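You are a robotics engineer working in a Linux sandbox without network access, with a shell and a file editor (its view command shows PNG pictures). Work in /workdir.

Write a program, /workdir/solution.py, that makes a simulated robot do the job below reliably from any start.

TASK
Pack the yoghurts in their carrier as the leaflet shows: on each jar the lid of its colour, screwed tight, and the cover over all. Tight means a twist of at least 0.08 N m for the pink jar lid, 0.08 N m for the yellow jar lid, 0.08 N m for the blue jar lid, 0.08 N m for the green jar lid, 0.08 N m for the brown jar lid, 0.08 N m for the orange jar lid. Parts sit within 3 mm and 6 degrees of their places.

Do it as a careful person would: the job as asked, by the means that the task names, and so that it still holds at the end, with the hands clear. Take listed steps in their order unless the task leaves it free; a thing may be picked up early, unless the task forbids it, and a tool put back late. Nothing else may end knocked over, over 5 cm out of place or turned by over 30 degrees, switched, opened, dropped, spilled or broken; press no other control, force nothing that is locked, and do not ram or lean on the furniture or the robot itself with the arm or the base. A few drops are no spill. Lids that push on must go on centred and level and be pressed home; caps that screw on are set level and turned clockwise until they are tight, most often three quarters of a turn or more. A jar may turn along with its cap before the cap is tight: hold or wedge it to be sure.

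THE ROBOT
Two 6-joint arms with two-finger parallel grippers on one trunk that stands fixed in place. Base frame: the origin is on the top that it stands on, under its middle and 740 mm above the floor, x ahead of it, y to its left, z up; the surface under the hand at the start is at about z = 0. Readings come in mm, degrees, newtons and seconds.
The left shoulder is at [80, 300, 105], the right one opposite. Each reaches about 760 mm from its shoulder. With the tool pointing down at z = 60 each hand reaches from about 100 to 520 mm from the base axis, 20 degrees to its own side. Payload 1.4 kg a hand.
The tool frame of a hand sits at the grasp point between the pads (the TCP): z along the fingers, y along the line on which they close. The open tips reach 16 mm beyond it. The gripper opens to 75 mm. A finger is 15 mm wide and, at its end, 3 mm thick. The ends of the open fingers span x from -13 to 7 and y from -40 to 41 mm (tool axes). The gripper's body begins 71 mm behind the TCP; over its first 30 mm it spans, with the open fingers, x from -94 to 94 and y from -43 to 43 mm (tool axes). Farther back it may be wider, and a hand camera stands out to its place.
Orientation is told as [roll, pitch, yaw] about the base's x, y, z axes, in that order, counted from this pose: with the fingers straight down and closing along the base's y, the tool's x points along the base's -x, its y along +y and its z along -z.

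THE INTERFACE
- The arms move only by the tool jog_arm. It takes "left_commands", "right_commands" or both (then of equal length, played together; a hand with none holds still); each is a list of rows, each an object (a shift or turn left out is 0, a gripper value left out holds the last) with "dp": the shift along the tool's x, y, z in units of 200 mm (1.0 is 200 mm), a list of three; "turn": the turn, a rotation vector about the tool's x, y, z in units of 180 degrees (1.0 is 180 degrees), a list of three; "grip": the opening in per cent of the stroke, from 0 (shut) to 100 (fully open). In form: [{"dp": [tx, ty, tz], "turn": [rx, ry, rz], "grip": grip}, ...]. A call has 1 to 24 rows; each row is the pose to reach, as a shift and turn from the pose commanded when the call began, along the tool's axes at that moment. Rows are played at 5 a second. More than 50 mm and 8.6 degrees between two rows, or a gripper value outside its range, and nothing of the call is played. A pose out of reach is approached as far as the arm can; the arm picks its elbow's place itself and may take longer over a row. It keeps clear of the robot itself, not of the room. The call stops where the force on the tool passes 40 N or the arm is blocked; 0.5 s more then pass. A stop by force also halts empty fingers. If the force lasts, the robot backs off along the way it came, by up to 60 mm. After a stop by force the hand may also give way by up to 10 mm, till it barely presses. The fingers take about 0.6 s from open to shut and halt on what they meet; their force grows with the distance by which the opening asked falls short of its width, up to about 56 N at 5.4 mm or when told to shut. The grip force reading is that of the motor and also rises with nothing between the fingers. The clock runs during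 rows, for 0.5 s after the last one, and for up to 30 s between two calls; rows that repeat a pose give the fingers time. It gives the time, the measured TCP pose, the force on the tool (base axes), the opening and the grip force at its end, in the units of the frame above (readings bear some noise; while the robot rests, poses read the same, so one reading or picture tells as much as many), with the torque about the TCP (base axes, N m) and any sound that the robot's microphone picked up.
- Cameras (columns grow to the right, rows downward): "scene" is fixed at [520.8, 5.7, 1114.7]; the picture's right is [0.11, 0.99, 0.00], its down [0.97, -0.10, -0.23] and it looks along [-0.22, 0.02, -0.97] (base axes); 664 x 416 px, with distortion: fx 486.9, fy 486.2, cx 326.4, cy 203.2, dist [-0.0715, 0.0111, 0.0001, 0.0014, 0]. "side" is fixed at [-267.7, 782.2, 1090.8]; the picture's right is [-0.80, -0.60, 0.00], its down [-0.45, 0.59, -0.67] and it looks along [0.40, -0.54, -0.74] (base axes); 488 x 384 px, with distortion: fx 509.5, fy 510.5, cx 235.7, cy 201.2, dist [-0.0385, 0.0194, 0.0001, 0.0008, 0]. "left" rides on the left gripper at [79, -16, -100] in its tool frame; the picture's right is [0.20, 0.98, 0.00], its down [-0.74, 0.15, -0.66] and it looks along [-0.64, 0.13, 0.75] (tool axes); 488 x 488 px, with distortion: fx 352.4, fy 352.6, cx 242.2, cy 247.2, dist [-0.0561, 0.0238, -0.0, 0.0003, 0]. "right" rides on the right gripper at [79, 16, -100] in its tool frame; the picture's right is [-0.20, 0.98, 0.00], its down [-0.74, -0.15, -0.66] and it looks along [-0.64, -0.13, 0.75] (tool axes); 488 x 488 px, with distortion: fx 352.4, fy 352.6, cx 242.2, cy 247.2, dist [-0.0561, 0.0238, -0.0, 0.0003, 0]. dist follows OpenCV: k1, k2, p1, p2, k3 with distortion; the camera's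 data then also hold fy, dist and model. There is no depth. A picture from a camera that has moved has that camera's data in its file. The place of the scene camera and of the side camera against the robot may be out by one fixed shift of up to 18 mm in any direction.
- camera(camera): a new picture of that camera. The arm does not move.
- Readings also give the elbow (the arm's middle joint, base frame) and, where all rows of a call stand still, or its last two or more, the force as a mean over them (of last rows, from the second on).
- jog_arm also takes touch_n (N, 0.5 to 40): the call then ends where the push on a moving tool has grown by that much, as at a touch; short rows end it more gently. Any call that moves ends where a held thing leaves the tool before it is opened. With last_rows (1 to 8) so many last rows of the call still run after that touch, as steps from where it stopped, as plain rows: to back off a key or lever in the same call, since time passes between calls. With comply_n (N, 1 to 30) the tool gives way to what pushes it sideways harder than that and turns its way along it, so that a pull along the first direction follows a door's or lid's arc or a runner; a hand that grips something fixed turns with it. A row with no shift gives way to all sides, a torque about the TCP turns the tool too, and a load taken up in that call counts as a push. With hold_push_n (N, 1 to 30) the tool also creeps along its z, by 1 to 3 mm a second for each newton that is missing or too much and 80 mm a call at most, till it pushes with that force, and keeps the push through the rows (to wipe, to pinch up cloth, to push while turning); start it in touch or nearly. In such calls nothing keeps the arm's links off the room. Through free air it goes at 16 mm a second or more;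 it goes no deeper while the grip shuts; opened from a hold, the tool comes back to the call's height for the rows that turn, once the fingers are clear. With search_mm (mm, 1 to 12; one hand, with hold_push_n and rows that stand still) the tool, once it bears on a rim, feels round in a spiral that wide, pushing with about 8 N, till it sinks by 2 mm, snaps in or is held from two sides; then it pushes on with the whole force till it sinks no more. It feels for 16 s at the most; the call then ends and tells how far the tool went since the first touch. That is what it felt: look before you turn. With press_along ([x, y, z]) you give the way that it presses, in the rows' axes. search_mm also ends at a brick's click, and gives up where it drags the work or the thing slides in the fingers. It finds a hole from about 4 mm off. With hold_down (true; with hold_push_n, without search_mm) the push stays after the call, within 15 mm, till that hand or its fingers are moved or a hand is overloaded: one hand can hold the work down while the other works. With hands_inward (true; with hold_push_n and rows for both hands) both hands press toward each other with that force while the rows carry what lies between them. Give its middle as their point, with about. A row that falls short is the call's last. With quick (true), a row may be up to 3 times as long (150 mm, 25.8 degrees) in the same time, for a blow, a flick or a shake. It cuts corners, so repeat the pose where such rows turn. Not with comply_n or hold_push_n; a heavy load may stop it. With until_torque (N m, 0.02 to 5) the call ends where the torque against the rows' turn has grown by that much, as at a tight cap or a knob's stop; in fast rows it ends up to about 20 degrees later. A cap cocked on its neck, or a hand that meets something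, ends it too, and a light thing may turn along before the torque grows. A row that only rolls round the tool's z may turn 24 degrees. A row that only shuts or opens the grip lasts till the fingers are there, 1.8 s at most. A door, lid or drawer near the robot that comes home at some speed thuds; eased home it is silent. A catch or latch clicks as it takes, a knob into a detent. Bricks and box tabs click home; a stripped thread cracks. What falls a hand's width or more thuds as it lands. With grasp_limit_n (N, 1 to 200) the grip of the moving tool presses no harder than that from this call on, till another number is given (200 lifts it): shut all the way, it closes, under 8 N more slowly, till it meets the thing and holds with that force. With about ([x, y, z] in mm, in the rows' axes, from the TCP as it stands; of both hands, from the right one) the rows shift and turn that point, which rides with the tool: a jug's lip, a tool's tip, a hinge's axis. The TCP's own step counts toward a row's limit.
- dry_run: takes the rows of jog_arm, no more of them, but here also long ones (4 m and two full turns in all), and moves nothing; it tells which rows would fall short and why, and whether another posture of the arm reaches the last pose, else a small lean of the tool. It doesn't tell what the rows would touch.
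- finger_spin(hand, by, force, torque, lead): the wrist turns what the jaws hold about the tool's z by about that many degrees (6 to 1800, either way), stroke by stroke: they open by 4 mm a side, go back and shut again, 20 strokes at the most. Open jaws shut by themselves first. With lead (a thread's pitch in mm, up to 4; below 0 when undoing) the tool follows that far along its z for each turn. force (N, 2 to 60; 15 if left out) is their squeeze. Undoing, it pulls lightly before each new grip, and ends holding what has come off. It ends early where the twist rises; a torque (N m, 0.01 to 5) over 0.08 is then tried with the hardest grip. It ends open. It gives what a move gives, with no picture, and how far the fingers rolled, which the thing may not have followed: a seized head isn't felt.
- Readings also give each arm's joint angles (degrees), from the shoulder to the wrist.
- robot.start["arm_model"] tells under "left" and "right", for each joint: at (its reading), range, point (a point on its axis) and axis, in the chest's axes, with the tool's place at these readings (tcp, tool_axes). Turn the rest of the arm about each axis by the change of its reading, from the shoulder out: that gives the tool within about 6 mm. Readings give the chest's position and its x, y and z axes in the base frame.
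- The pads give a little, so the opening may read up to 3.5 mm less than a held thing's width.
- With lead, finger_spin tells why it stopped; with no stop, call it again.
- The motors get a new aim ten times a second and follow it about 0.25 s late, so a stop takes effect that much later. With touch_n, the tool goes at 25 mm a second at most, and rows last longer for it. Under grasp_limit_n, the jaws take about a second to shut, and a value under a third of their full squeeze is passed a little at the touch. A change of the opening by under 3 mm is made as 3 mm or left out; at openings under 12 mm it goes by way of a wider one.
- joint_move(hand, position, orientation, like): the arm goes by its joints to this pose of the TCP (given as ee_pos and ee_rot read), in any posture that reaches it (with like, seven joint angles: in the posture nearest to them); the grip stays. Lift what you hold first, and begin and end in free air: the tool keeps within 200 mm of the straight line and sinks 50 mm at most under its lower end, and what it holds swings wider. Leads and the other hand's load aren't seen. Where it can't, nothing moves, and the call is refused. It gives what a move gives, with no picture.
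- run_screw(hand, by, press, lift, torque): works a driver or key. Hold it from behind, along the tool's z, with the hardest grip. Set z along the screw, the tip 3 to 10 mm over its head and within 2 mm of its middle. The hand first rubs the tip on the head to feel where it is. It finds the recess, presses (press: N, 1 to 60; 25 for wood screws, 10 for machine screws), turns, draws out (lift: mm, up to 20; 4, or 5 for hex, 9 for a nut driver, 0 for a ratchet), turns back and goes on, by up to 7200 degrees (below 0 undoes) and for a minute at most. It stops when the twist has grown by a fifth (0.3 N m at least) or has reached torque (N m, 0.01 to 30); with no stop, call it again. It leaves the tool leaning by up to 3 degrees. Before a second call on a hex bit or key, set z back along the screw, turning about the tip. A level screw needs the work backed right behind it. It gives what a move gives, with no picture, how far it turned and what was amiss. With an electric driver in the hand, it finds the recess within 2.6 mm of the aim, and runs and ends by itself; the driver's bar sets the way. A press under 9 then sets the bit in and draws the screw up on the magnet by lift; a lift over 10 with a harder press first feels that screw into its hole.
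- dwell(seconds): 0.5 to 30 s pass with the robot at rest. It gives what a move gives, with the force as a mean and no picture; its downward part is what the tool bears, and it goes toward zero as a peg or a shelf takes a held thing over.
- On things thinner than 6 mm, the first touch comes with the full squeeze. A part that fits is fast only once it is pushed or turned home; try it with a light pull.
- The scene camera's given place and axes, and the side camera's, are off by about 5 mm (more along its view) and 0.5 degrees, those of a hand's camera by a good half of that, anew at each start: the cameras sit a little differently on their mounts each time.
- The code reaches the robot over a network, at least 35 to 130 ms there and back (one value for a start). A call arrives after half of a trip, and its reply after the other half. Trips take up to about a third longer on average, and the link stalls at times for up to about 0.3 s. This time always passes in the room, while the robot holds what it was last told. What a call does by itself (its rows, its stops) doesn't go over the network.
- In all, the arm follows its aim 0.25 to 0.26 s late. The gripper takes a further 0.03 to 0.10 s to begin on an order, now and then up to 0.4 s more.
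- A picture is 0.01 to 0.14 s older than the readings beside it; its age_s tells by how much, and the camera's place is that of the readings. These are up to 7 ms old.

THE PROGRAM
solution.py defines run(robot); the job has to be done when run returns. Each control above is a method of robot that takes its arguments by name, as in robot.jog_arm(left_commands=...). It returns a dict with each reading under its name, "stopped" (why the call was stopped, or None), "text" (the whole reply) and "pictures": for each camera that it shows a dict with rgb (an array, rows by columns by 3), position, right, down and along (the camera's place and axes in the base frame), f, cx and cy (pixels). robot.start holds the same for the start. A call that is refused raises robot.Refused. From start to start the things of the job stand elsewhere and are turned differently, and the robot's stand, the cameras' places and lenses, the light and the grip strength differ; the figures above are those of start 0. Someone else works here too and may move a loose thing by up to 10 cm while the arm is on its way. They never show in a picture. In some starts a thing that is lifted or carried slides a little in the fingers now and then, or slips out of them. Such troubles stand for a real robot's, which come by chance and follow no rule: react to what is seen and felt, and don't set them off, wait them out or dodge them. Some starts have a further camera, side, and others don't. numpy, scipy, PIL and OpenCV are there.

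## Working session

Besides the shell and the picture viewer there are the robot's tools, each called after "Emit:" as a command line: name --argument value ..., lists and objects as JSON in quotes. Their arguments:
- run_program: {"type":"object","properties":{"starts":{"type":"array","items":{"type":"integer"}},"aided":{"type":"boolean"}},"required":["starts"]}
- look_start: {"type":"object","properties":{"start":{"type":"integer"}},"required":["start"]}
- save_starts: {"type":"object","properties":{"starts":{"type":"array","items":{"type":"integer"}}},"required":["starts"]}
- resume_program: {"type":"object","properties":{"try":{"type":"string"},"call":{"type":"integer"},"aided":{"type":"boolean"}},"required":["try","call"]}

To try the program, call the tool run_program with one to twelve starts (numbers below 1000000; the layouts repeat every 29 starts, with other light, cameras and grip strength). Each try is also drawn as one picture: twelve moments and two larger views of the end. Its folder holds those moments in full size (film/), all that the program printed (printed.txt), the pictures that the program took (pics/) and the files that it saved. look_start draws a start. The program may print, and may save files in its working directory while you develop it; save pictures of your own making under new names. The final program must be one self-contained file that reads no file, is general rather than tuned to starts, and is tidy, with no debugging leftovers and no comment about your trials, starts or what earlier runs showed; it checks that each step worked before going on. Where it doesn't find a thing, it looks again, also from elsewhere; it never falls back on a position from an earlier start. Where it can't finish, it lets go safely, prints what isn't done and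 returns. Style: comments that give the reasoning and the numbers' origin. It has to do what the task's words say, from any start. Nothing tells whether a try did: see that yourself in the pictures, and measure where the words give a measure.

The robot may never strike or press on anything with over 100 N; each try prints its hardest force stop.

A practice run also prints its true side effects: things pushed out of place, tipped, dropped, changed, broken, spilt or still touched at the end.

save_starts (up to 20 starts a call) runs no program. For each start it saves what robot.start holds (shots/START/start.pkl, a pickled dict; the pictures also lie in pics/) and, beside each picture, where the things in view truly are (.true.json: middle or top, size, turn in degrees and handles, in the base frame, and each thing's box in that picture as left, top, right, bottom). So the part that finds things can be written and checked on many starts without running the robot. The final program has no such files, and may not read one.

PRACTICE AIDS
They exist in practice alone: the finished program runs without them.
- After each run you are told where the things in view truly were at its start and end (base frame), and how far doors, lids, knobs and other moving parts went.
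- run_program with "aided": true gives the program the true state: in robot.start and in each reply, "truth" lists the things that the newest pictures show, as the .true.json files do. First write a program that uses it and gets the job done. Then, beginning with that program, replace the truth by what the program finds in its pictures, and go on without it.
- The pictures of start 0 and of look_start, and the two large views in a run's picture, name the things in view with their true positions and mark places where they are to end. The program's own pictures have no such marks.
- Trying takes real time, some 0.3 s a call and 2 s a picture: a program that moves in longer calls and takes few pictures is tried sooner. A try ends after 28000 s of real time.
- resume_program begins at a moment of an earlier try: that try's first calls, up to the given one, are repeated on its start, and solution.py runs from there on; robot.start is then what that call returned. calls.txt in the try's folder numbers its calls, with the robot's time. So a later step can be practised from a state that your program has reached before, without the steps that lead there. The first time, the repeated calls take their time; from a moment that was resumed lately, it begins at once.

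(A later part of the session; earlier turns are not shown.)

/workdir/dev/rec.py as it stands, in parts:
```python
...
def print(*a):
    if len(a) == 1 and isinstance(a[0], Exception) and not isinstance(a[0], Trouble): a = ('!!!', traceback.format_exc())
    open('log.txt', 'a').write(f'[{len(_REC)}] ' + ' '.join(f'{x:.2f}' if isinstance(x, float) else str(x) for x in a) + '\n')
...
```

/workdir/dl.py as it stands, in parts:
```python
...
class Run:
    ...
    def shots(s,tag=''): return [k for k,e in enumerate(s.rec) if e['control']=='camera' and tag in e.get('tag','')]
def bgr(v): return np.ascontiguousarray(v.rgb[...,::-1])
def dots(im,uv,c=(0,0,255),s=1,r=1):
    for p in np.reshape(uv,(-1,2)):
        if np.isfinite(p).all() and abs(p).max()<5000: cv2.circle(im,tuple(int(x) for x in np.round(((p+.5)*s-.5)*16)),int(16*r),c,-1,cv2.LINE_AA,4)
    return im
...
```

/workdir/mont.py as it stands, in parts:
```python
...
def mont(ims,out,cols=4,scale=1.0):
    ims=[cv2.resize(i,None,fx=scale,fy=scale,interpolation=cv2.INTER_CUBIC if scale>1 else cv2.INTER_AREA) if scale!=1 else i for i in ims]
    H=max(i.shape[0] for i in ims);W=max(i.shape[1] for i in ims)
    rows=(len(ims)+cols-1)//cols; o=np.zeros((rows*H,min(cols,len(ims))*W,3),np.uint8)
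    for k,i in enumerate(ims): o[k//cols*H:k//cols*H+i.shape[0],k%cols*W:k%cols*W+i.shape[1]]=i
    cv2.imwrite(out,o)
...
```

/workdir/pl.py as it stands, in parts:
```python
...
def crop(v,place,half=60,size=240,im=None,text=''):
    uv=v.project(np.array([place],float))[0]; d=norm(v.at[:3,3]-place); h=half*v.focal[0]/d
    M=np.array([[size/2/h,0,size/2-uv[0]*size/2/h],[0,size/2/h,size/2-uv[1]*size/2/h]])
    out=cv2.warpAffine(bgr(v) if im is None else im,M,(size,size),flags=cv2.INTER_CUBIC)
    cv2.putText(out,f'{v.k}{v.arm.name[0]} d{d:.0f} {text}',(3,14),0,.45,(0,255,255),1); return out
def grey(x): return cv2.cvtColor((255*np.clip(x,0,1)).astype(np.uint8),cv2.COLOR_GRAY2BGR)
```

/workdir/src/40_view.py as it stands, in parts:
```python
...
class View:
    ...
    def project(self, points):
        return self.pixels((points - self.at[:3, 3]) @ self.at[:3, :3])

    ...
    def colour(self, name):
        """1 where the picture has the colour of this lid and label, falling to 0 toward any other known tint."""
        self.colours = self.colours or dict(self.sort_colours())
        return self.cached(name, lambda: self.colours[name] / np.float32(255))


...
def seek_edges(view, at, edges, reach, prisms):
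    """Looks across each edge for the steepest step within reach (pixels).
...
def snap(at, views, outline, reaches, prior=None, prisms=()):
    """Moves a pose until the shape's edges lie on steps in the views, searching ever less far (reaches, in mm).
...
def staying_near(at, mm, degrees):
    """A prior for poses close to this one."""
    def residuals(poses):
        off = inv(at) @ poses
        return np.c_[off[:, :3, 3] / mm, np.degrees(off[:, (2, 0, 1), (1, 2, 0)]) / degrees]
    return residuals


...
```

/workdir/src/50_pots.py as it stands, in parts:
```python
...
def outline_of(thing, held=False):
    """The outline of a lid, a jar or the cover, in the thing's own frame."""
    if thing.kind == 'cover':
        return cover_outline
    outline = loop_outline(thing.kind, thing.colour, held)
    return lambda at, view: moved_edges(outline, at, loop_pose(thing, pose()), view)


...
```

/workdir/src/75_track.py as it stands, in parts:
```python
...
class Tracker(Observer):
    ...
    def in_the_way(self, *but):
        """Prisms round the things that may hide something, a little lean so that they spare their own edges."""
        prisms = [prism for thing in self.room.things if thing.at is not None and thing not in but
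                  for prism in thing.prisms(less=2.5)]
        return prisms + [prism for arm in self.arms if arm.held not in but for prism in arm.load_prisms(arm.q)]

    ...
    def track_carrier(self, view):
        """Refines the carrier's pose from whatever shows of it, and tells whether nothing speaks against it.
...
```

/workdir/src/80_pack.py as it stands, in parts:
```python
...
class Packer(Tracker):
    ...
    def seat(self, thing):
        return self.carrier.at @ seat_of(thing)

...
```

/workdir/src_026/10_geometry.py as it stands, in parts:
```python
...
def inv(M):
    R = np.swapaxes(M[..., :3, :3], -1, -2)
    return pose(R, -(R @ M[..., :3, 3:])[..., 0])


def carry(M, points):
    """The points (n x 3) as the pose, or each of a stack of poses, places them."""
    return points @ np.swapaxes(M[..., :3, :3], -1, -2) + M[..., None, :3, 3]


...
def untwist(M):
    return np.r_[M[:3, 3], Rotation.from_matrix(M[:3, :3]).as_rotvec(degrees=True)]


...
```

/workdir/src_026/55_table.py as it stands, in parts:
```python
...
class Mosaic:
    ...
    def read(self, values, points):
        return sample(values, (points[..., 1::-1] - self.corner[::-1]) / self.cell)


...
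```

Emit:
run_program --starts '[299,313,1009,1079,1040,1067,1078,1013,1022,1061]' --aided true

```text
start 299: the program ran to its end; ended at 1381 s after 722 calls; force stops 1, the hardest at 40 N; side effects: none; picture: runs/032_start299/film.png
truly, at the start (base frame, mm): yoghurt carrier middle [488.0, 96.0, 30.0], turned -95.0 degrees; pink yoghurt jar middle [172.0, 403.0, 25.0], turned -76.0 degrees; yellow yoghurt jar middle [520.0, -73.0, 50.0], turned 52.0 degrees; blue yoghurt jar middle [261.0, 162.0, 50.0], turned -70.0 degrees; green yoghurt jar middle [438.0, -62.0, 50.0], turned 169.0 degrees; brown yoghurt jar middle [307.0, 430.0, 50.0], turned -127.0 degrees; orange yoghurt jar middle [535.0, -163.0, 50.0], turned 47.0 degrees; carrier cover middle [446.0, 365.0, 56.0], turned 94.0 degrees; pink jar lid middle [448.0, -227.0, 20.0], turned 138.0 degrees; yellow jar lid middle [203.0, -171.0, 17.0], turned -6.0 degrees; blue jar lid middle [259.0, 28.0, 20.0], turned -56.0 degrees; green jar lid middle [553.0, -248.0, 18.0], turned 112.0 degrees; brown jar lid middle [328.0, -368.0, 15.0], turned -134.0 degrees; orange jar lid middle [313.0, -286.0, 20.0], turned -9.0 degrees; jar board middle [392.0, 45.0, 6.0], turned -93.0 degrees; yoghurt leaflet middle [701.0, 244.0, 133.0], turned -90.0 degrees
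truly, at the end (base frame, mm): yoghurt carrier middle [489.0, 100.0, 30.0], turned -95.0 degrees; pink yoghurt jar middle [536.0, 173.0, 56.0], turned 85.0 degrees; yellow yoghurt jar middle [529.0, 98.0, 56.0], turned 86.0 degrees; blue yoghurt jar middle [523.0, 22.0, 56.0], turned -5.0 degrees; green yoghurt jar middle [457.0, 180.0, 56.0], turned -95.0 degrees; brown yoghurt jar middle [448.0, 104.0, 56.0], turned 175.0 degrees; orange yoghurt jar middle [443.0, 29.0, 56.0], turned 85.0 degrees; carrier cover middle [488.0, 101.0, 82.0], turned 85.0 degrees; pink jar lid middle [536.0, 173.0, 88.0], turned -125.0 degrees; yellow jar lid middle [529.0, 98.0, 88.0], turned 40.0 degrees; blue jar lid middle [523.0, 22.0, 88.0], turned -174.0 degrees; green jar lid middle [457.0, 180.0, 88.0], turned 132.0 degrees; brown jar lid middle [448.0, 104.0, 88.0], turned -31.0 degrees; orange jar lid middle [443.0, 29.0, 88.0], turned 67.0 degrees; jar board middle [392.0, 45.0, 6.0], turned -93.0 degrees

start 313: the program ran to its end; ended at 1350 s after 667 calls; force stops 0; side effects: none; picture: runs/032_start313/film.png
truly, at the start (base frame, mm): yoghurt carrier middle [311.0, 36.0, 30.0], turned 0.0 degrees; pink yoghurt jar middle [188.0, 352.0, 50.0], turned -33.0 degrees; yellow yoghurt jar middle [322.0, -453.0, 43.0], turned 82.0 degrees; blue yoghurt jar middle [107.0, 151.0, 38.0], turned -162.0 degrees; green yoghurt jar middle [517.0, -305.0, 44.0], turned 57.0 degrees; brown yoghurt jar middle [246.0, 211.0, 50.0], turned -2.0 degrees; orange yoghurt jar middle [539.0, 7.0, 41.0], turned -8.0 degrees; carrier cover middle [392.0, 248.0, 56.0], turned -90.0 degrees; pink jar lid middle [334.0, -291.0, 20.0], turned -176.0 degrees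; yellow jar lid middle [164.0, -114.0, 20.0], turned -168.0 degrees; blue jar lid middle [135.0, -38.0, 15.0], turned -12.0 degrees; green jar lid middle [403.0, -271.0, 20.0], turned 179.0 degrees; brown jar lid middle [498.0, -113.0, 18.0], turned 18.0 degrees; orange jar lid middle [108.0, 65.0, 8.0], turned -49.0 degrees; carton leaflet middle [651.0, -242.0, 133.0], turned -90.0 degrees; yoghurt leaflet middle [651.0, 194.0, 133.0], turned -90.0 degrees
truly, at the end (base frame, mm): yoghurt carrier middle [311.0, 36.0, 30.0], turned 0.0 degrees; pink yoghurt jar middle [235.0, 77.0, 56.0], turned -179.0 degrees; yellow yoghurt jar middle [312.0, 76.0, 56.0], turned -179.0 degrees; blue yoghurt jar middle [388.0, 76.0, 56.0], turned 1.0 degrees; green yoghurt jar middle [236.0, -4.0, 56.0], turned -180.0 degrees; brown yoghurt jar middle [310.0, -3.0, 56.0], turned 91.0 degrees; orange yoghurt jar middle [388.0, -3.0, 56.0], turned 91.0 degrees; carrier cover middle [310.0, 35.0, 82.0], turned -180.0 degrees; pink jar lid middle [235.0, 77.0, 88.0], turned 160.0 degrees; yellow jar lid middle [312.0, 76.0, 88.0], turned -151.0 degrees; blue jar lid middle [388.0, 76.0, 88.0], turned 81.0 degrees; green jar lid middle [236.0, -4.0, 88.0], turned 178.0 degrees; brown jar lid middle [310.0, -3.0, 88.0], turned 30.0 degrees; orange jar lid middle [388.0, -3.0, 88.0], turned -173.0 degrees; jar board middle [322.0, -24.0, 6.0], turned -90.0 degrees

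start 1009: the program ran to its end; ended at 1280 s after 663 calls; force stops 0; side effects: none; picture: runs/032_start1009/film.png
truly, at the start (base frame, mm): yoghurt carrier middle [311.0, 36.0, 30.0], turned 0.0 degrees; pink yoghurt jar middle [188.0, 352.0, 50.0], turned -33.0 degrees; yellow yoghurt jar middle [322.0, -453.0, 43.0], turned 82.0 degrees; blue yoghurt jar middle [107.0, 151.0, 38.0], turned -162.0 degrees; green yoghurt jar middle [517.0, -305.0, 44.0], turned 57.0 degrees; brown yoghurt jar middle [246.0, 211.0, 50.0], turned -2.0 degrees; orange yoghurt jar middle [539.0, 7.0, 41.0], turned -8.0 degrees; carrier cover middle [392.0, 248.0, 56.0], turned -90.0 degrees; pink jar lid middle [334.0, -291.0, 20.0], turned -176.0 degrees; yellow jar lid middle [164.0, -114.0, 20.0], turned -168.0 degrees; blue jar lid middle [135.0, -38.0, 15.0], turned -12.0 degrees; green jar lid middle [403.0, -271.0, 20.0], turned 179.0 degrees; brown jar lid middle [498.0, -113.0, 18.0], turned 18.0 degrees; orange jar lid middle [108.0, 65.0, 8.0], turned -49.0 degrees; carton leaflet middle [651.0, -242.0, 133.0], turned -90.0 degrees; yoghurt leaflet middle [651.0, 194.0, 133.0], turned -90.0 degrees
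truly, at the end (base frame, mm): yoghurt carrier middle [311.0, 36.0, 30.0], turned 0.0 degrees; pink yoghurt jar middle [234.0, 77.0, 56.0], turned -180.0 degrees; yellow yoghurt jar middle [311.0, 77.0, 56.0], turned -180.0 degrees; blue yoghurt jar middle [386.0, 77.0, 56.0], turned -179.0 degrees; green yoghurt jar middle [236.0, -4.0, 56.0], turned -179.0 degrees; brown yoghurt jar middle [310.0, -3.0, 56.0], turned 91.0 degrees; orange yoghurt jar middle [387.0, -2.0, 56.0], turned 90.0 degrees; carrier cover middle [311.0, 37.0, 82.0], turned -179.0 degrees; pink jar lid middle [234.0, 77.0, 88.0], turned -137.0 degrees; yellow jar lid middle [311.0, 77.0, 88.0], turned -156.0 degrees; blue jar lid middle [386.0, 77.0, 88.0], turned -166.0 degrees; green jar lid middle [236.0, -4.0, 88.0], turned 105.0 degrees; brown jar lid middle [310.0, -3.0, 88.0], turned -105.0 degrees; orange jar lid middle [387.0, -2.0, 88.0], turned 178.0 degrees; jar board middle [322.0, -24.0, 6.0], turned -90.0 degrees

start 1079: the program ran to its end; ended at 1140 s after 579 calls; force stops 0; side effects: none; picture: runs/032_start1079/film.png
truly, at the start (base frame, mm): yoghurt carrier middle [347.0, 37.0, 30.0], turned -86.0 degrees; pink yoghurt jar middle [185.0, 348.0, 50.0], turned -56.0 degrees; yellow yoghurt jar middle [529.0, -195.0, 50.0], turned -133.0 degrees; blue yoghurt jar middle [201.0, 83.0, 50.0], turned -98.0 degrees; green yoghurt jar middle [445.0, -321.0, 50.0], turned 98.0 degrees; brown yoghurt jar middle [191.0, 161.0, 50.0], turned -106.0 degrees; orange yoghurt jar middle [482.0, -63.0, 50.0], turned -112.0 degrees; carrier cover middle [396.0, 335.0, 56.0], turned -80.0 degrees; pink jar lid middle [555.0, -281.0, 18.0], turned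 -15.0 degrees; yellow jar lid middle [204.0, -64.0, 20.0], turned -18.0 degrees; blue jar lid middle [227.0, -368.0, 17.0], turned 138.0 degrees; green jar lid middle [350.0, -141.0, 20.0], turned 177.0 degrees; brown jar lid middle [348.0, -351.0, 20.0], turned -110.0 degrees; orange jar lid middle [179.0, -148.0, 14.0], turned -176.0 degrees; yoghurt leaflet middle [676.0, 252.0, 133.0], turned -90.0 degrees; jar board middle [357.0, 38.0, 6.0], turned -86.0 degrees
truly, at the end (base frame, mm): yoghurt carrier middle [347.0, 37.0, 30.0], turned -86.0 degrees; pink yoghurt jar middle [382.0, 116.0, 56.0], turned -86.0 degrees; yellow yoghurt jar middle [387.0, 41.0, 56.0], turned -86.0 degrees; blue yoghurt jar middle [391.0, -35.0, 56.0], turned -176.0 degrees; green yoghurt jar middle [302.0, 110.0, 56.0], turned -86.0 degrees; brown yoghurt jar middle [307.0, 35.0, 56.0], turned -86.0 degrees; orange yoghurt jar middle [313.0, -42.0, 56.0], turned -176.0 degrees; carrier cover middle [346.0, 38.0, 82.0], turned -86.0 degrees; pink jar lid middle [382.0, 116.0, 88.0], turned -24.0 degrees; yellow jar lid middle [387.0, 41.0, 88.0], turned -149.0 degrees; blue jar lid middle [391.0, -35.0, 88.0], turned -136.0 degrees; green jar lid middle [302.0, 110.0, 88.0], turned 143.0 degrees; brown jar lid middle [307.0, 35.0, 88.0], turned -83.0 degrees; orange jar lid middle [313.0, -42.0, 88.0], turned -157.0 degrees; jar board middle [357.0, 38.0, 6.0], turned -86.0 degrees

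start 1040: the program ran to its end; ended at 1378 s after 735 calls; force stops 0; side effects: none; picture: runs/032_start1040/film.png
truly, at the start (base frame, mm): yoghurt carrier middle [411.0, 42.0, 30.0], turned 86.0 degrees; pink yoghurt jar middle [143.0, 396.0, 30.0], turned 96.0 degrees; yellow yoghurt jar middle [470.0, -236.0, 50.0], turned -91.0 degrees; blue yoghurt jar middle [145.0, 76.0, 25.0], turned 106.0 degrees; green yoghurt jar middle [472.0, -391.0, 44.0], turned 123.0 degrees; brown yoghurt jar middle [299.0, 291.0, 50.0], turned -63.0 degrees; orange yoghurt jar middle [426.0, -142.0, 50.0], turned 98.0 degrees; carrier cover middle [448.0, 306.0, 56.0], turned -91.0 degrees; pink jar lid middle [546.0, -283.0, 18.0], turned -64.0 degrees; yellow jar lid middle [170.0, -124.0, 8.0], turned -77.0 degrees; blue jar lid middle [182.0, -231.0, 15.0], turned -76.0 degrees; green jar lid middle [511.0, -163.0, 20.0], turned 124.0 degrees; brown jar lid middle [361.0, -357.0, 20.0], turned -80.0 degrees; orange jar lid middle [245.0, -154.0, 20.0], turned 54.0 degrees; jar board middle [374.0, 35.0, 6.0], turned -91.0 degrees; yoghurt leaflet middle [701.0, 244.0, 133.0], turned -90.0 degrees
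truly, at the end (base frame, mm): yoghurt carrier middle [412.0, 42.0, 30.0], turned 86.0 degrees; pink yoghurt jar middle [456.0, 116.0, 56.0], turned -94.0 degrees; yellow yoghurt jar middle [453.0, 40.0, 56.0], turned -94.0 degrees; blue yoghurt jar middle [447.0, -37.0, 56.0], turned -94.0 degrees; green yoghurt jar middle [376.0, 121.0, 56.0], turned 176.0 degrees; brown yoghurt jar middle [371.0, 45.0, 56.0], turned -94.0 degrees; orange yoghurt jar middle [367.0, -31.0, 56.0], turned 86.0 degrees; carrier cover middle [411.0, 43.0, 82.0], turned -94.0 degrees; pink jar lid middle [456.0, 116.0, 88.0], turned -63.0 degrees; yellow jar lid middle [453.0, 40.0, 88.0], turned -40.0 degrees; blue jar lid middle [447.0, -37.0, 88.0], turned -118.0 degrees; green jar lid middle [376.0, 121.0, 88.0], turned 141.0 degrees; brown jar lid middle [371.0, 45.0, 88.0], turned -72.0 degrees; orange jar lid middle [367.0, -31.0, 88.0], turned 104.0 degrees; jar board middle [374.0, 35.0, 6.0], turned -91.0 degrees

start 1067: the program ran to its end; ended at 1312 s after 671 calls; force stops 0; side effects: none; picture: runs/032_start1067/film.png
truly, at the start (base frame, mm): yoghurt carrier middle [311.0, 36.0, 30.0], turned 0.0 degrees; pink yoghurt jar middle [188.0, 352.0, 50.0], turned -33.0 degrees; yellow yoghurt jar middle [322.0, -453.0, 43.0], turned 82.0 degrees; blue yoghurt jar middle [107.0, 151.0, 38.0], turned -162.0 degrees; green yoghurt jar middle [517.0, -305.0, 44.0], turned 57.0 degrees; brown yoghurt jar middle [246.0, 211.0, 50.0], turned -2.0 degrees; orange yoghurt jar middle [539.0, 7.0, 41.0], turned -8.0 degrees; carrier cover middle [392.0, 248.0, 56.0], turned -90.0 degrees; pink jar lid middle [334.0, -291.0, 20.0], turned -176.0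 degrees; yellow jar lid middle [164.0, -114.0, 20.0], turned -168.0 degrees; blue jar lid middle [135.0, -38.0, 15.0], turned -12.0 degrees; green jar lid middle [403.0, -271.0, 20.0], turned 179.0 degrees; brown jar lid middle [498.0, -113.0, 18.0], turned 18.0 degrees; orange jar lid middle [108.0, 65.0, 8.0], turned -49.0 degrees; carton leaflet middle [651.0, -242.0, 133.0], turned -90.0 degrees; yoghurt leaflet middle [651.0, 194.0, 133.0], turned -90.0 degrees
truly, at the end (base frame, mm): yoghurt carrier middle [311.0, 36.0, 30.0], turned 0.0 degrees; pink yoghurt jar middle [235.0, 77.0, 56.0], turned -90.0 degrees; yellow yoghurt jar middle [312.0, 76.0, 56.0], turned -179.0 degrees; blue yoghurt jar middle [388.0, 76.0, 56.0], turned -180.0 degrees; green yoghurt jar middle [235.0, -5.0, 56.0], turned -179.0 degrees; brown yoghurt jar middle [311.0, -4.0, 56.0], turned 1.0 degrees; orange yoghurt jar middle [387.0, -3.0, 56.0], turned 91.0 degrees; carrier cover middle [311.0, 36.0, 82.0], turned -179.0 degrees; pink jar lid middle [235.0, 77.0, 88.0], turned -168.0 degrees; yellow jar lid middle [312.0, 76.0, 88.0], turned -168.0 degrees; blue jar lid middle [388.0, 76.0, 88.0], turned 96.0 degrees; green jar lid middle [235.0, -5.0, 88.0], turned 171.0 degrees; brown jar lid middle [311.0, -4.0, 88.0], turned 33.0 degrees; orange jar lid middle [387.0, -3.0, 88.0], turned -170.0 degrees; jar board middle [322.0, -24.0, 6.0], turned -90.0 degrees

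start 1078: the program ran to its end; ended at 1187 s after 573 calls; force stops 0; side effects: none; picture: runs/032_start1078/film.png
truly, at the start (base frame, mm): yoghurt carrier middle [335.0, 59.0, 30.0], turned -178.0 degrees; pink yoghurt jar middle [304.0, 339.0, 50.0], turned -80.0 degrees; yellow yoghurt jar middle [505.0, -40.0, 50.0], turned -65.0 degrees; blue yoghurt jar middle [254.0, 457.0, 43.0], turned 159.0 degrees; green yoghurt jar middle [468.0, -284.0, 50.0], turned 167.0 degrees; brown yoghurt jar middle [221.0, 234.0, 50.0], turned 30.0 degrees; orange yoghurt jar middle [563.0, -293.0, 44.0], turned -139.0 degrees; carrier cover middle [442.0, 298.0, 56.0], turned -90.0 degrees; pink jar lid middle [388.0, -88.0, 20.0], turned -46.0 degrees; yellow jar lid middle [288.0, -110.0, 20.0], turned -99.0 degrees; blue jar lid middle [224.0, -236.0, 20.0], turned 91.0 degrees; green jar lid middle [350.0, -392.0, 15.0], turned 7.0 degrees; brown jar lid middle [372.0, -324.0, 20.0], turned -90.0 degrees; orange jar lid middle [188.0, -156.0, 16.0], turned 100.0 degrees; jar board middle [372.0, 26.0, 6.0], turned -90.0 degrees; yoghurt leaflet middle [707.0, 252.0, 133.0], turned -90.0 degrees
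truly, at the end (base frame, mm): yoghurt carrier middle [335.0, 59.0, 30.0], turned -178.0 degrees; pink yoghurt jar middle [259.0, 96.0, 56.0], turned -88.0 degrees; yellow yoghurt jar middle [335.0, 98.0, 56.0], turned -88.0 degrees; blue yoghurt jar middle [410.0, 102.0, 56.0], turned 2.0 degrees; green yoghurt jar middle [261.0, 16.0, 56.0], turned -88.0 degrees; brown yoghurt jar middle [337.0, 20.0, 56.0], turned -88.0 degrees; orange yoghurt jar middle [413.0, 21.0, 56.0], turned 2.0 degrees; carrier cover middle [334.0, 60.0, 82.0], turned -178.0 degrees; pink jar lid middle [259.0, 96.0, 88.0], turned -103.0 degrees; yellow jar lid middle [335.0, 98.0, 88.0], turned -95.0 degrees; blue jar lid middle [410.0, 102.0, 88.0], turned 21.0 degrees; green jar lid middle [261.0, 16.0, 88.0], turned 98.0 degrees; brown jar lid middle [337.0, 20.0, 88.0], turned -79.0 degrees; orange jar lid middle [413.0, 21.0, 88.0], turned 110.0 degrees; jar board middle [372.0, 26.0, 6.0], turned -90.0 degrees

start 1013: the program ran to its end; ended at 1281 s after 682 calls; force stops 0; side effects: none; picture: runs/032_start1013/film.png
truly, at the start (base frame, mm): yoghurt carrier middle [389.0, 69.0, 30.0], turned 11.0 degrees; pink yoghurt jar middle [233.0, 275.0, 50.0], turned 158.0 degrees; yellow yoghurt jar middle [546.0, -166.0, 50.0], turned -79.0 degrees; blue yoghurt jar middle [174.0, 387.0, 41.0], turned 162.0 degrees; green yoghurt jar middle [460.0, -298.0, 50.0], turned -63.0 degrees; brown yoghurt jar middle [144.0, 130.0, 30.0], turned 90.0 degrees; orange yoghurt jar middle [490.0, -80.0, 50.0], turned -49.0 degrees; carrier cover middle [477.0, 338.0, 56.0], turned 107.0 degrees; pink jar lid middle [558.0, -246.0, 18.0], turned 41.0 degrees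; yellow jar lid middle [203.0, 18.0, 17.0], turned 159.0 degrees; blue jar lid middle [203.0, -220.0, 17.0], turned -133.0 degrees; green jar lid middle [563.0, -327.0, 16.0], turned -95.0 degrees; brown jar lid middle [386.0, -204.0, 20.0], turned -155.0 degrees; orange jar lid middle [288.0, -165.0, 20.0], turned 68.0 degrees; jar board middle [381.0, 48.0, 6.0], turned -90.0 degrees; yoghurt leaflet middle [701.0, 244.0, 133.0], turned -90.0 degrees
truly, at the end (base frame, mm): yoghurt carrier middle [389.0, 69.0, 30.0], turned 11.0 degrees; pink yoghurt jar middle [305.0, 95.0, 56.0], turned 12.0 degrees; yellow yoghurt jar middle [380.0, 109.0, 56.0], turned -80.0 degrees; blue yoghurt jar middle [457.0, 123.0, 56.0], turned -169.0 degrees; green yoghurt jar middle [322.0, 17.0, 56.0], turned 11.0 degrees; brown yoghurt jar middle [397.0, 31.0, 56.0], turned -79.0 degrees; orange yoghurt jar middle [471.0, 45.0, 56.0], turned 11.0 degrees; carrier cover middle [389.0, 69.0, 82.0], turned 11.0 degrees; pink jar lid middle [305.0, 95.0, 88.0], turned 42.0 degrees; yellow jar lid middle [380.0, 109.0, 88.0], turned -95.0 degrees; blue jar lid middle [457.0, 123.0, 88.0], turned 127.0 degrees; green jar lid middle [322.0, 17.0, 88.0], turned -68.0 degrees; brown jar lid middle [397.0, 31.0, 88.0], turned -116.0 degrees; orange jar lid middle [471.0, 45.0, 88.0], turned 66.0 degrees; jar board middle [381.0, 48.0, 6.0], turned -90.0 degrees

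start 1022: the program ran to its end; ended at 1313 s after 675 calls; force stops 0; side effects: none; picture: runs/032_start1022/film.png
truly, at the start (base frame, mm): yoghurt carrier middle [326.0, 50.0, 30.0], turned -94.0 degrees; pink yoghurt jar middle [207.0, 384.0, 50.0], turned 71.0 degrees; yellow yoghurt jar middle [571.0, -110.0, 25.0], turned 93.0 degrees; blue yoghurt jar middle [148.0, 64.0, 38.0], turned 101.0 degrees; green yoghurt jar middle [406.0, -298.0, 50.0], turned -49.0 degrees; brown yoghurt jar middle [184.0, 148.0, 50.0], turned -167.0 degrees; orange yoghurt jar middle [453.0, -190.0, 50.0], turned 71.0 degrees; carrier cover middle [413.0, 361.0, 56.0], turned 150.0 degrees; pink jar lid middle [505.0, -16.0, 20.0], turned 151.0 degrees; yellow jar lid middle [204.0, -325.0, 20.0], turned -72.0 degrees; blue jar lid middle [150.0, -51.0, 8.0], turned 11.0 degrees; green jar lid middle [532.0, -269.0, 15.0], turned 175.0 degrees; brown jar lid middle [326.0, -262.0, 20.0], turned -90.0 degrees; orange jar lid middle [257.0, -214.0, 20.0], turned -30.0 degrees; jar board middle [347.0, 48.0, 6.0], turned -91.0 degrees; yoghurt leaflet middle [689.0, 248.0, 133.0], turned -91.0 degrees
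truly, at the end (base frame, mm): yoghurt carrier middle [326.0, 50.0, 30.0], turned -94.0 degrees; pink yoghurt jar middle [372.0, 124.0, 56.0], turned -94.0 degrees; yellow yoghurt jar middle [367.0, 47.0, 56.0], turned 176.0 degrees; blue yoghurt jar middle [361.0, -27.0, 56.0], turned 86.0 degrees; green yoghurt jar middle [292.0, 130.0, 56.0], turned 176.0 degrees; brown yoghurt jar middle [286.0, 54.0, 56.0], turned 176.0 degrees; orange yoghurt jar middle [280.0, -23.0, 56.0], turned 176.0 degrees; carrier cover middle [325.0, 49.0, 82.0], turned 86.0 degrees; pink jar lid middle [372.0, 124.0, 88.0], turned 146.0 degrees; yellow jar lid middle [367.0, 47.0, 88.0], turned -136.0 degrees; blue jar lid middle [361.0, -27.0, 88.0], turned -12.0 degrees; green jar lid middle [292.0, 130.0, 88.0], turned -159.0 degrees; brown jar lid middle [286.0, 54.0, 88.0], turned -103.0 degrees; orange jar lid middle [280.0, -23.0, 88.0], turned -155.0 degrees; jar board middle [347.0, 48.0, 6.0], turned -91.0 degrees

start 1061: the program ran to its end; ended at 1290 s after 639 calls; force stops 0; side effects: none; picture: runs/032_start1061/film.png
truly, at the start (base frame, mm): yoghurt carrier middle [468.0, 102.0, 29.0], turned -1.0 degrees; pink yoghurt jar middle [169.0, 190.0, 43.0], turned 29.0 degrees; yellow yoghurt jar middle [502.0, -68.0, 50.0], turned -164.0 degrees; blue yoghurt jar middle [204.0, 411.0, 50.0], turned -76.0 degrees; green yoghurt jar middle [359.0, -261.0, 50.0], turned -102.0 degrees; brown yoghurt jar middle [272.0, 193.0, 50.0], turned -161.0 degrees; orange yoghurt jar middle [481.0, -404.0, 43.0], turned 16.0 degrees; carrier cover middle [437.0, 345.0, 56.0], turned -176.0 degrees; pink jar lid middle [350.0, -64.0, 20.0],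 turned 132.0 degrees; yellow jar lid middle [192.0, -156.0, 17.0], turned -166.0 degrees; blue jar lid middle [268.0, -20.0, 20.0], turned 85.0 degrees; green jar lid middle [404.0, -333.0, 20.0], turned 96.0 degrees; brown jar lid middle [510.0, -244.0, 20.0], turned -121.0 degrees; orange jar lid middle [192.0, -11.0, 16.0], turned -16.0 degrees; jar board middle [372.0, 26.0, 6.0], turned -90.0 degrees; yoghurt leaflet middle [701.0, 244.0, 133.0], turned -90.0 degrees
truly, at the end (base frame, mm): yoghurt carrier middle [469.0, 102.0, 29.0], turned -1.0 degrees; pink yoghurt jar middle [393.0, 142.0, 55.0], turned -91.0 degrees; yellow yoghurt jar middle [470.0, 143.0, 54.0], turned -91.0 degrees; blue yoghurt jar middle [545.0, 142.0, 53.0], turned 179.0 degrees; green yoghurt jar middle [392.0, 64.0, 55.0], turned -1.0 degrees; brown yoghurt jar middle [468.0, 63.0, 54.0], turned -91.0 degrees; orange yoghurt jar middle [545.0, 62.0, 53.0], turned 179.0 degrees; carrier cover middle [470.0, 102.0, 81.0], turned 179.0 degrees; pink jar lid middle [393.0, 142.0, 88.0], turned 82.0 degrees; yellow jar lid middle [471.0, 143.0, 87.0], turned -152.0 degrees; blue jar lid middle [546.0, 142.0, 86.0], turned 37.0 degrees; green jar lid middle [392.0, 64.0, 88.0], turned 98.0 degrees; brown jar lid middle [468.0, 63.0, 87.0], turned -60.0 degrees; orange jar lid middle [546.0, 62.0, 86.0], turned 28.0 degrees; jar board middle [372.0, 26.0, 6.0], turned -90.0 degrees
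```

```bash
cd /workdir; for d in runs/032_*; do echo "== $d"; grep -v "locate ->\|take \|look_at_work\|sink\|stroke\|pack \|set_down\|^   " $d/log.txt | cut -c1-170 | grep -v "mouth.*-> 0.0.  tilt [0-9]$" | head -40; done
```

```text
== runs/032_start1009
[71] find ['cover', 'pink jar', 'yellow jar']
[71] survey -> 
[78] find ['cover']
[92] the pink jar is not where it was
[102] the pink jar is not where it was
[193] the yellow jar is not seen in its pocket
[226] feel_round -> at [-0.  -0.6 16.7] tilt 0.2 yaw -0.3 F [-2.6, -2.2, -1.8]
[304] track_held -> not seen
[306] track_held -> not seen
[526] the brown lid is not where it was
[537] the brown lid is not where it was
[564] feel_round -> at [4.  4.2 7.3] tilt 1.7 yaw -15.0 F [-0.8, -1.9, -0.2]
[664] All is packed.
[664] END real 2919 cpu 156
== runs/032_start1013
[73] find ['cover', 'pink jar', 'yellow jar']
[73] survey -> 
[108] the pink jar is not seen in its pocket
[138] the yellow jar is not seen in its pocket
[216] track_held -> not seen
[218] track_held -> not seen
[255] the brown jar is not seen in its pocket
[303] a pose is out of the right arm's reach
[445] track_held -> not seen
[447] track_held -> not seen
[683] All is packed.
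[683] END real 3023 cpu 177
== runs/032_start1022
[71] find ['cover', 'pink jar', 'yellow jar']
[71] survey -> 
[116] track_held -> not seen
[119] track_held -> not seen
[152] feel_round -> at [ 0.9 -0.4 18.5] tilt 0.4 yaw 0.1 F [0.1, -0.3, -2.2]
[209] the right hand met something on its way
[224] find ['green jar']
[372] the yellow lid is not where it was
[385] the yellow lid is not where it was
[669] feel_round -> at [ 0.4 -0.9 -1.6] tilt 0.5 yaw 0.4 F [0.0, -0.3, 0.6]
[676] All is packed.
[676] END real 2825 cpu 147
== runs/032_start1040
[69] find ['cover', 'pink jar', 'yellow jar']
[69] mouth pink jar 0.00 -> 0.24 flipped tilt 90
[69] mouth blue jar 0.00 -> 0.25 flipped tilt 91
[69] survey -> 
[273] feel_round -> at [ 0.3  0.8 17.4] tilt 0.4 yaw 0.3 F [-1.7, 1.1, -2.0]
[357] jog_arm was refused: row 1 steps farther than a row can; nothing moved
[377] the right hand met something on its way
[420] the yellow lid is not where it was
[432] the yellow lid is not where it was
[504] track_held -> not seen
[506] track_held -> not seen
[736] All is packed.
[736] END real 2996 cpu 180
== runs/032_start1061
[71] find ['cover', 'pink jar', 'yellow jar']
[71] mouth pink jar 0.06 -> 0.09  tilt 18
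[71] survey -> 
[140] the yellow jar is not seen in its pocket
[242] track_held -> not seen
[245] track_held -> not seen
[257] make_room orange jar
[293] !! right hand out of reach, approached as far as the arm can: row 8 (row 8: joint 4 at its end (1 is at the shoulder); short by 15.0 mm and 3.0 degrees)
[293] the right arm was stopped: a row fell short
[408] feel_round -> at [ 1.1 -0.6  5.2] tilt 0.6 yaw -14.9 F [1.0, -1.5, 3.4]
[445] there is no room to turn the blue lid
[633] feel_round -> at [3.9 0.3 1. ] tilt 1.1 yaw 0.5 F [-0.5, 0.3, -2.2]
[640] All is packed.
[640] END real 2738 cpu 128
== runs/032_start1067
[67] find ['cover', 'pink jar', 'yellow jar']
[67] survey -> 
[110] track_held -> not seen
[113] track_held -> not seen
[124] make_room yellow jar
[162] the yellow jar is not seen in its pocket
[231] the brown jar is not where it was
[280] track_held -> not seen
[281] !! heard: thud
[281] !! stopped stopped in row 6 (right hand): the held thing left the tool; the commanded pose is now the measured one
[281] the right arm was stopped: stopped in row 6 (right hand): the held thing left the tool; the commanded pose is now the measured one
[289] find ['orange jar']
[398] the yellow lid is not where it was
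[409] the yellow lid is not where it was
[672] All is packed.
[672] END real 2770 cpu 165
== runs/032_start1078
[74] find ['cover', 'pink jar', 'yellow jar']
[74] survey -> 
[136] feel_round -> at [ 1.6 -1.6 20.3] tilt 0.7 yaw -0.3 F [-1.2, -2.4, -2.8]
[429] feel_round -> at [ 3.5 -2.5 13.2] tilt 2.2 yaw 30.0 F [0.7, -0.9, 7.1]
[429] the green lid stands on the rim
[574] All is packed.
[574] END real 2586 cpu 164
== runs/032_start1079
[70] find ['cover', 'pink jar', 'yellow jar']
[70] survey -> 
[129] feel_round -> at [ 0.6 -0.7 20.4] tilt 0.4 yaw 0.2 F [0.1, -0.1, -1.9]
[183] feel_round -> at [ 0.7  0.2 19. ] tilt 0.1 yaw -0.2 F [-4.3, -6.2, -5.7]
[275] !! right hand out of reach, approached as far as the arm can: row 9 (row 9: joint 4 at its end (1 is at the shoulder); short by 11.0 mm and 3.0 degrees)
[275] the right arm was stopped: a row fell short
[580] All is packed.
[580] END real 2524 cpu 145
== runs/032_start299
[70] find ['cover', 'pink jar', 'yellow jar']
[70] survey -> 
[140] feel_round -> at [ 0.5  0.9 19.4] tilt 0.3 yaw -0.0 F [-0.9, 0.3, -2.0]
[196] feel_round -> at [-0.9  0.8 20. ] tilt 0.2 yaw -0.0 F [0.9, -0.8, -1.4]
[231] the brown jar is not where it was
[240] the brown jar is not where it was
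[382] !! stopped stopped in row 1 (left hand): the force on the tool passed its limit at 40 N (the readings are from after the stop); the commanded pose is now the measur
[383] the fingers did not shut on the yellow lid as they should
[580] track_held -> not seen
[585] track_held -> not seen
[702] feel_round -> at [-1.7  1.5  1.6] tilt 4.1 yaw 1.1 F [2.3, -1.0, 0.2]
[703] the cover is not down on the carrier
[723] All is packed.
[723] END real 3194 cpu 173
== runs/032_start313
[74] find ['cover', 'pink jar', 'yellow jar']
[74] survey -> 
[86] the pink jar is not where it was
[96] the pink jar is not where it was
[178] the yellow jar is not seen in its pocket
[296] track_held -> not seen
[298] track_held -> not seen
[351] track_held -> not seen
[356] track_held -> not seen
[525] the brown lid is not where it was
[537] the brown lid is not where it was
[659] feel_round -> at [-4.5 -5.   4.8] tilt 2.2 yaw 0.7 F [-1.9, 1.1, 0.7]
[668] All is packed.
[668] END real 3037 cpu 179
```

```bash
cd /workdir; cat > x24.py <<'E'
from pl import *
import re
ims=[]
for d in sorted(glob.glob('runs/032_*')):
    ev=[(int(m.group(1)),m.group(2)) for m in re.finditer(r'\[(\d+)\] the (\w+) jar is not seen in its pocket',open(d+'/log.txt').read())]
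    if not ev: continue
    r=Run(d)
    for k,c in ev:
        k=max(j for j in r.shots() if j<k); p=r.at(k); v=p.view; p.track_carrier(v); jar=p.jars[c]
        at=p.seat(jar); a2,sup=snap(at,[v],outline_of(jar),(3,2,1),staying_near(at,1.5,1),p.in_the_way(jar)); print(d,k,c,sup,untwist(inv(at)@a2))
        im=bgr(v).copy()
        for e in outline_of(jar)(at,v):
            if len(e.points):
                pts,steps,n,good=seek_edges(v,at,e,3,p.in_the_way(jar)); dots(im,v.project(carry(at,pts))[good],(0,255,0),r=.8); dots(im,v.project(carry(at,pts))[~good],(0,0,255),r=.8)
        ims+=[crop(v,at[:3,3],50,400,im,d[-4:]),crop(v,at[:3,3],50,400,grey(v.colour(c)))]
    del r
mont(ims,'m256.png',4)
E
python3 x24.py
```

```text
runs/032_start1009 192 yellow [[0. 0.]] [ 0.  0.  0. -0.  0. -0.]
runs/032_start1013 107 pink [[4. 8.]] [-0.25  0.38 -0.   -0.03  0.04  0.04]
runs/032_start1013 137 yellow [[2. 3.]] [ 0.05 -0.64  0.    0.06  0.    0.07]
runs/032_start1013 254 brown [[2. 2.]] [ 0.05  0.62  0.   -0.05  0.   -0.06]
runs/032_start1061 139 yellow [[2. 3.]] [ 0.14 -0.09  0.39 -0.07  0.08  0.02]
runs/032_start1067 161 yellow [[0. 0.]] [ 0.  0.  0. -0. -0.  0.]
runs/032_start313 177 yellow [[0. 0.]] [ 0.  0.  0.  0.  0. -0.]
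```

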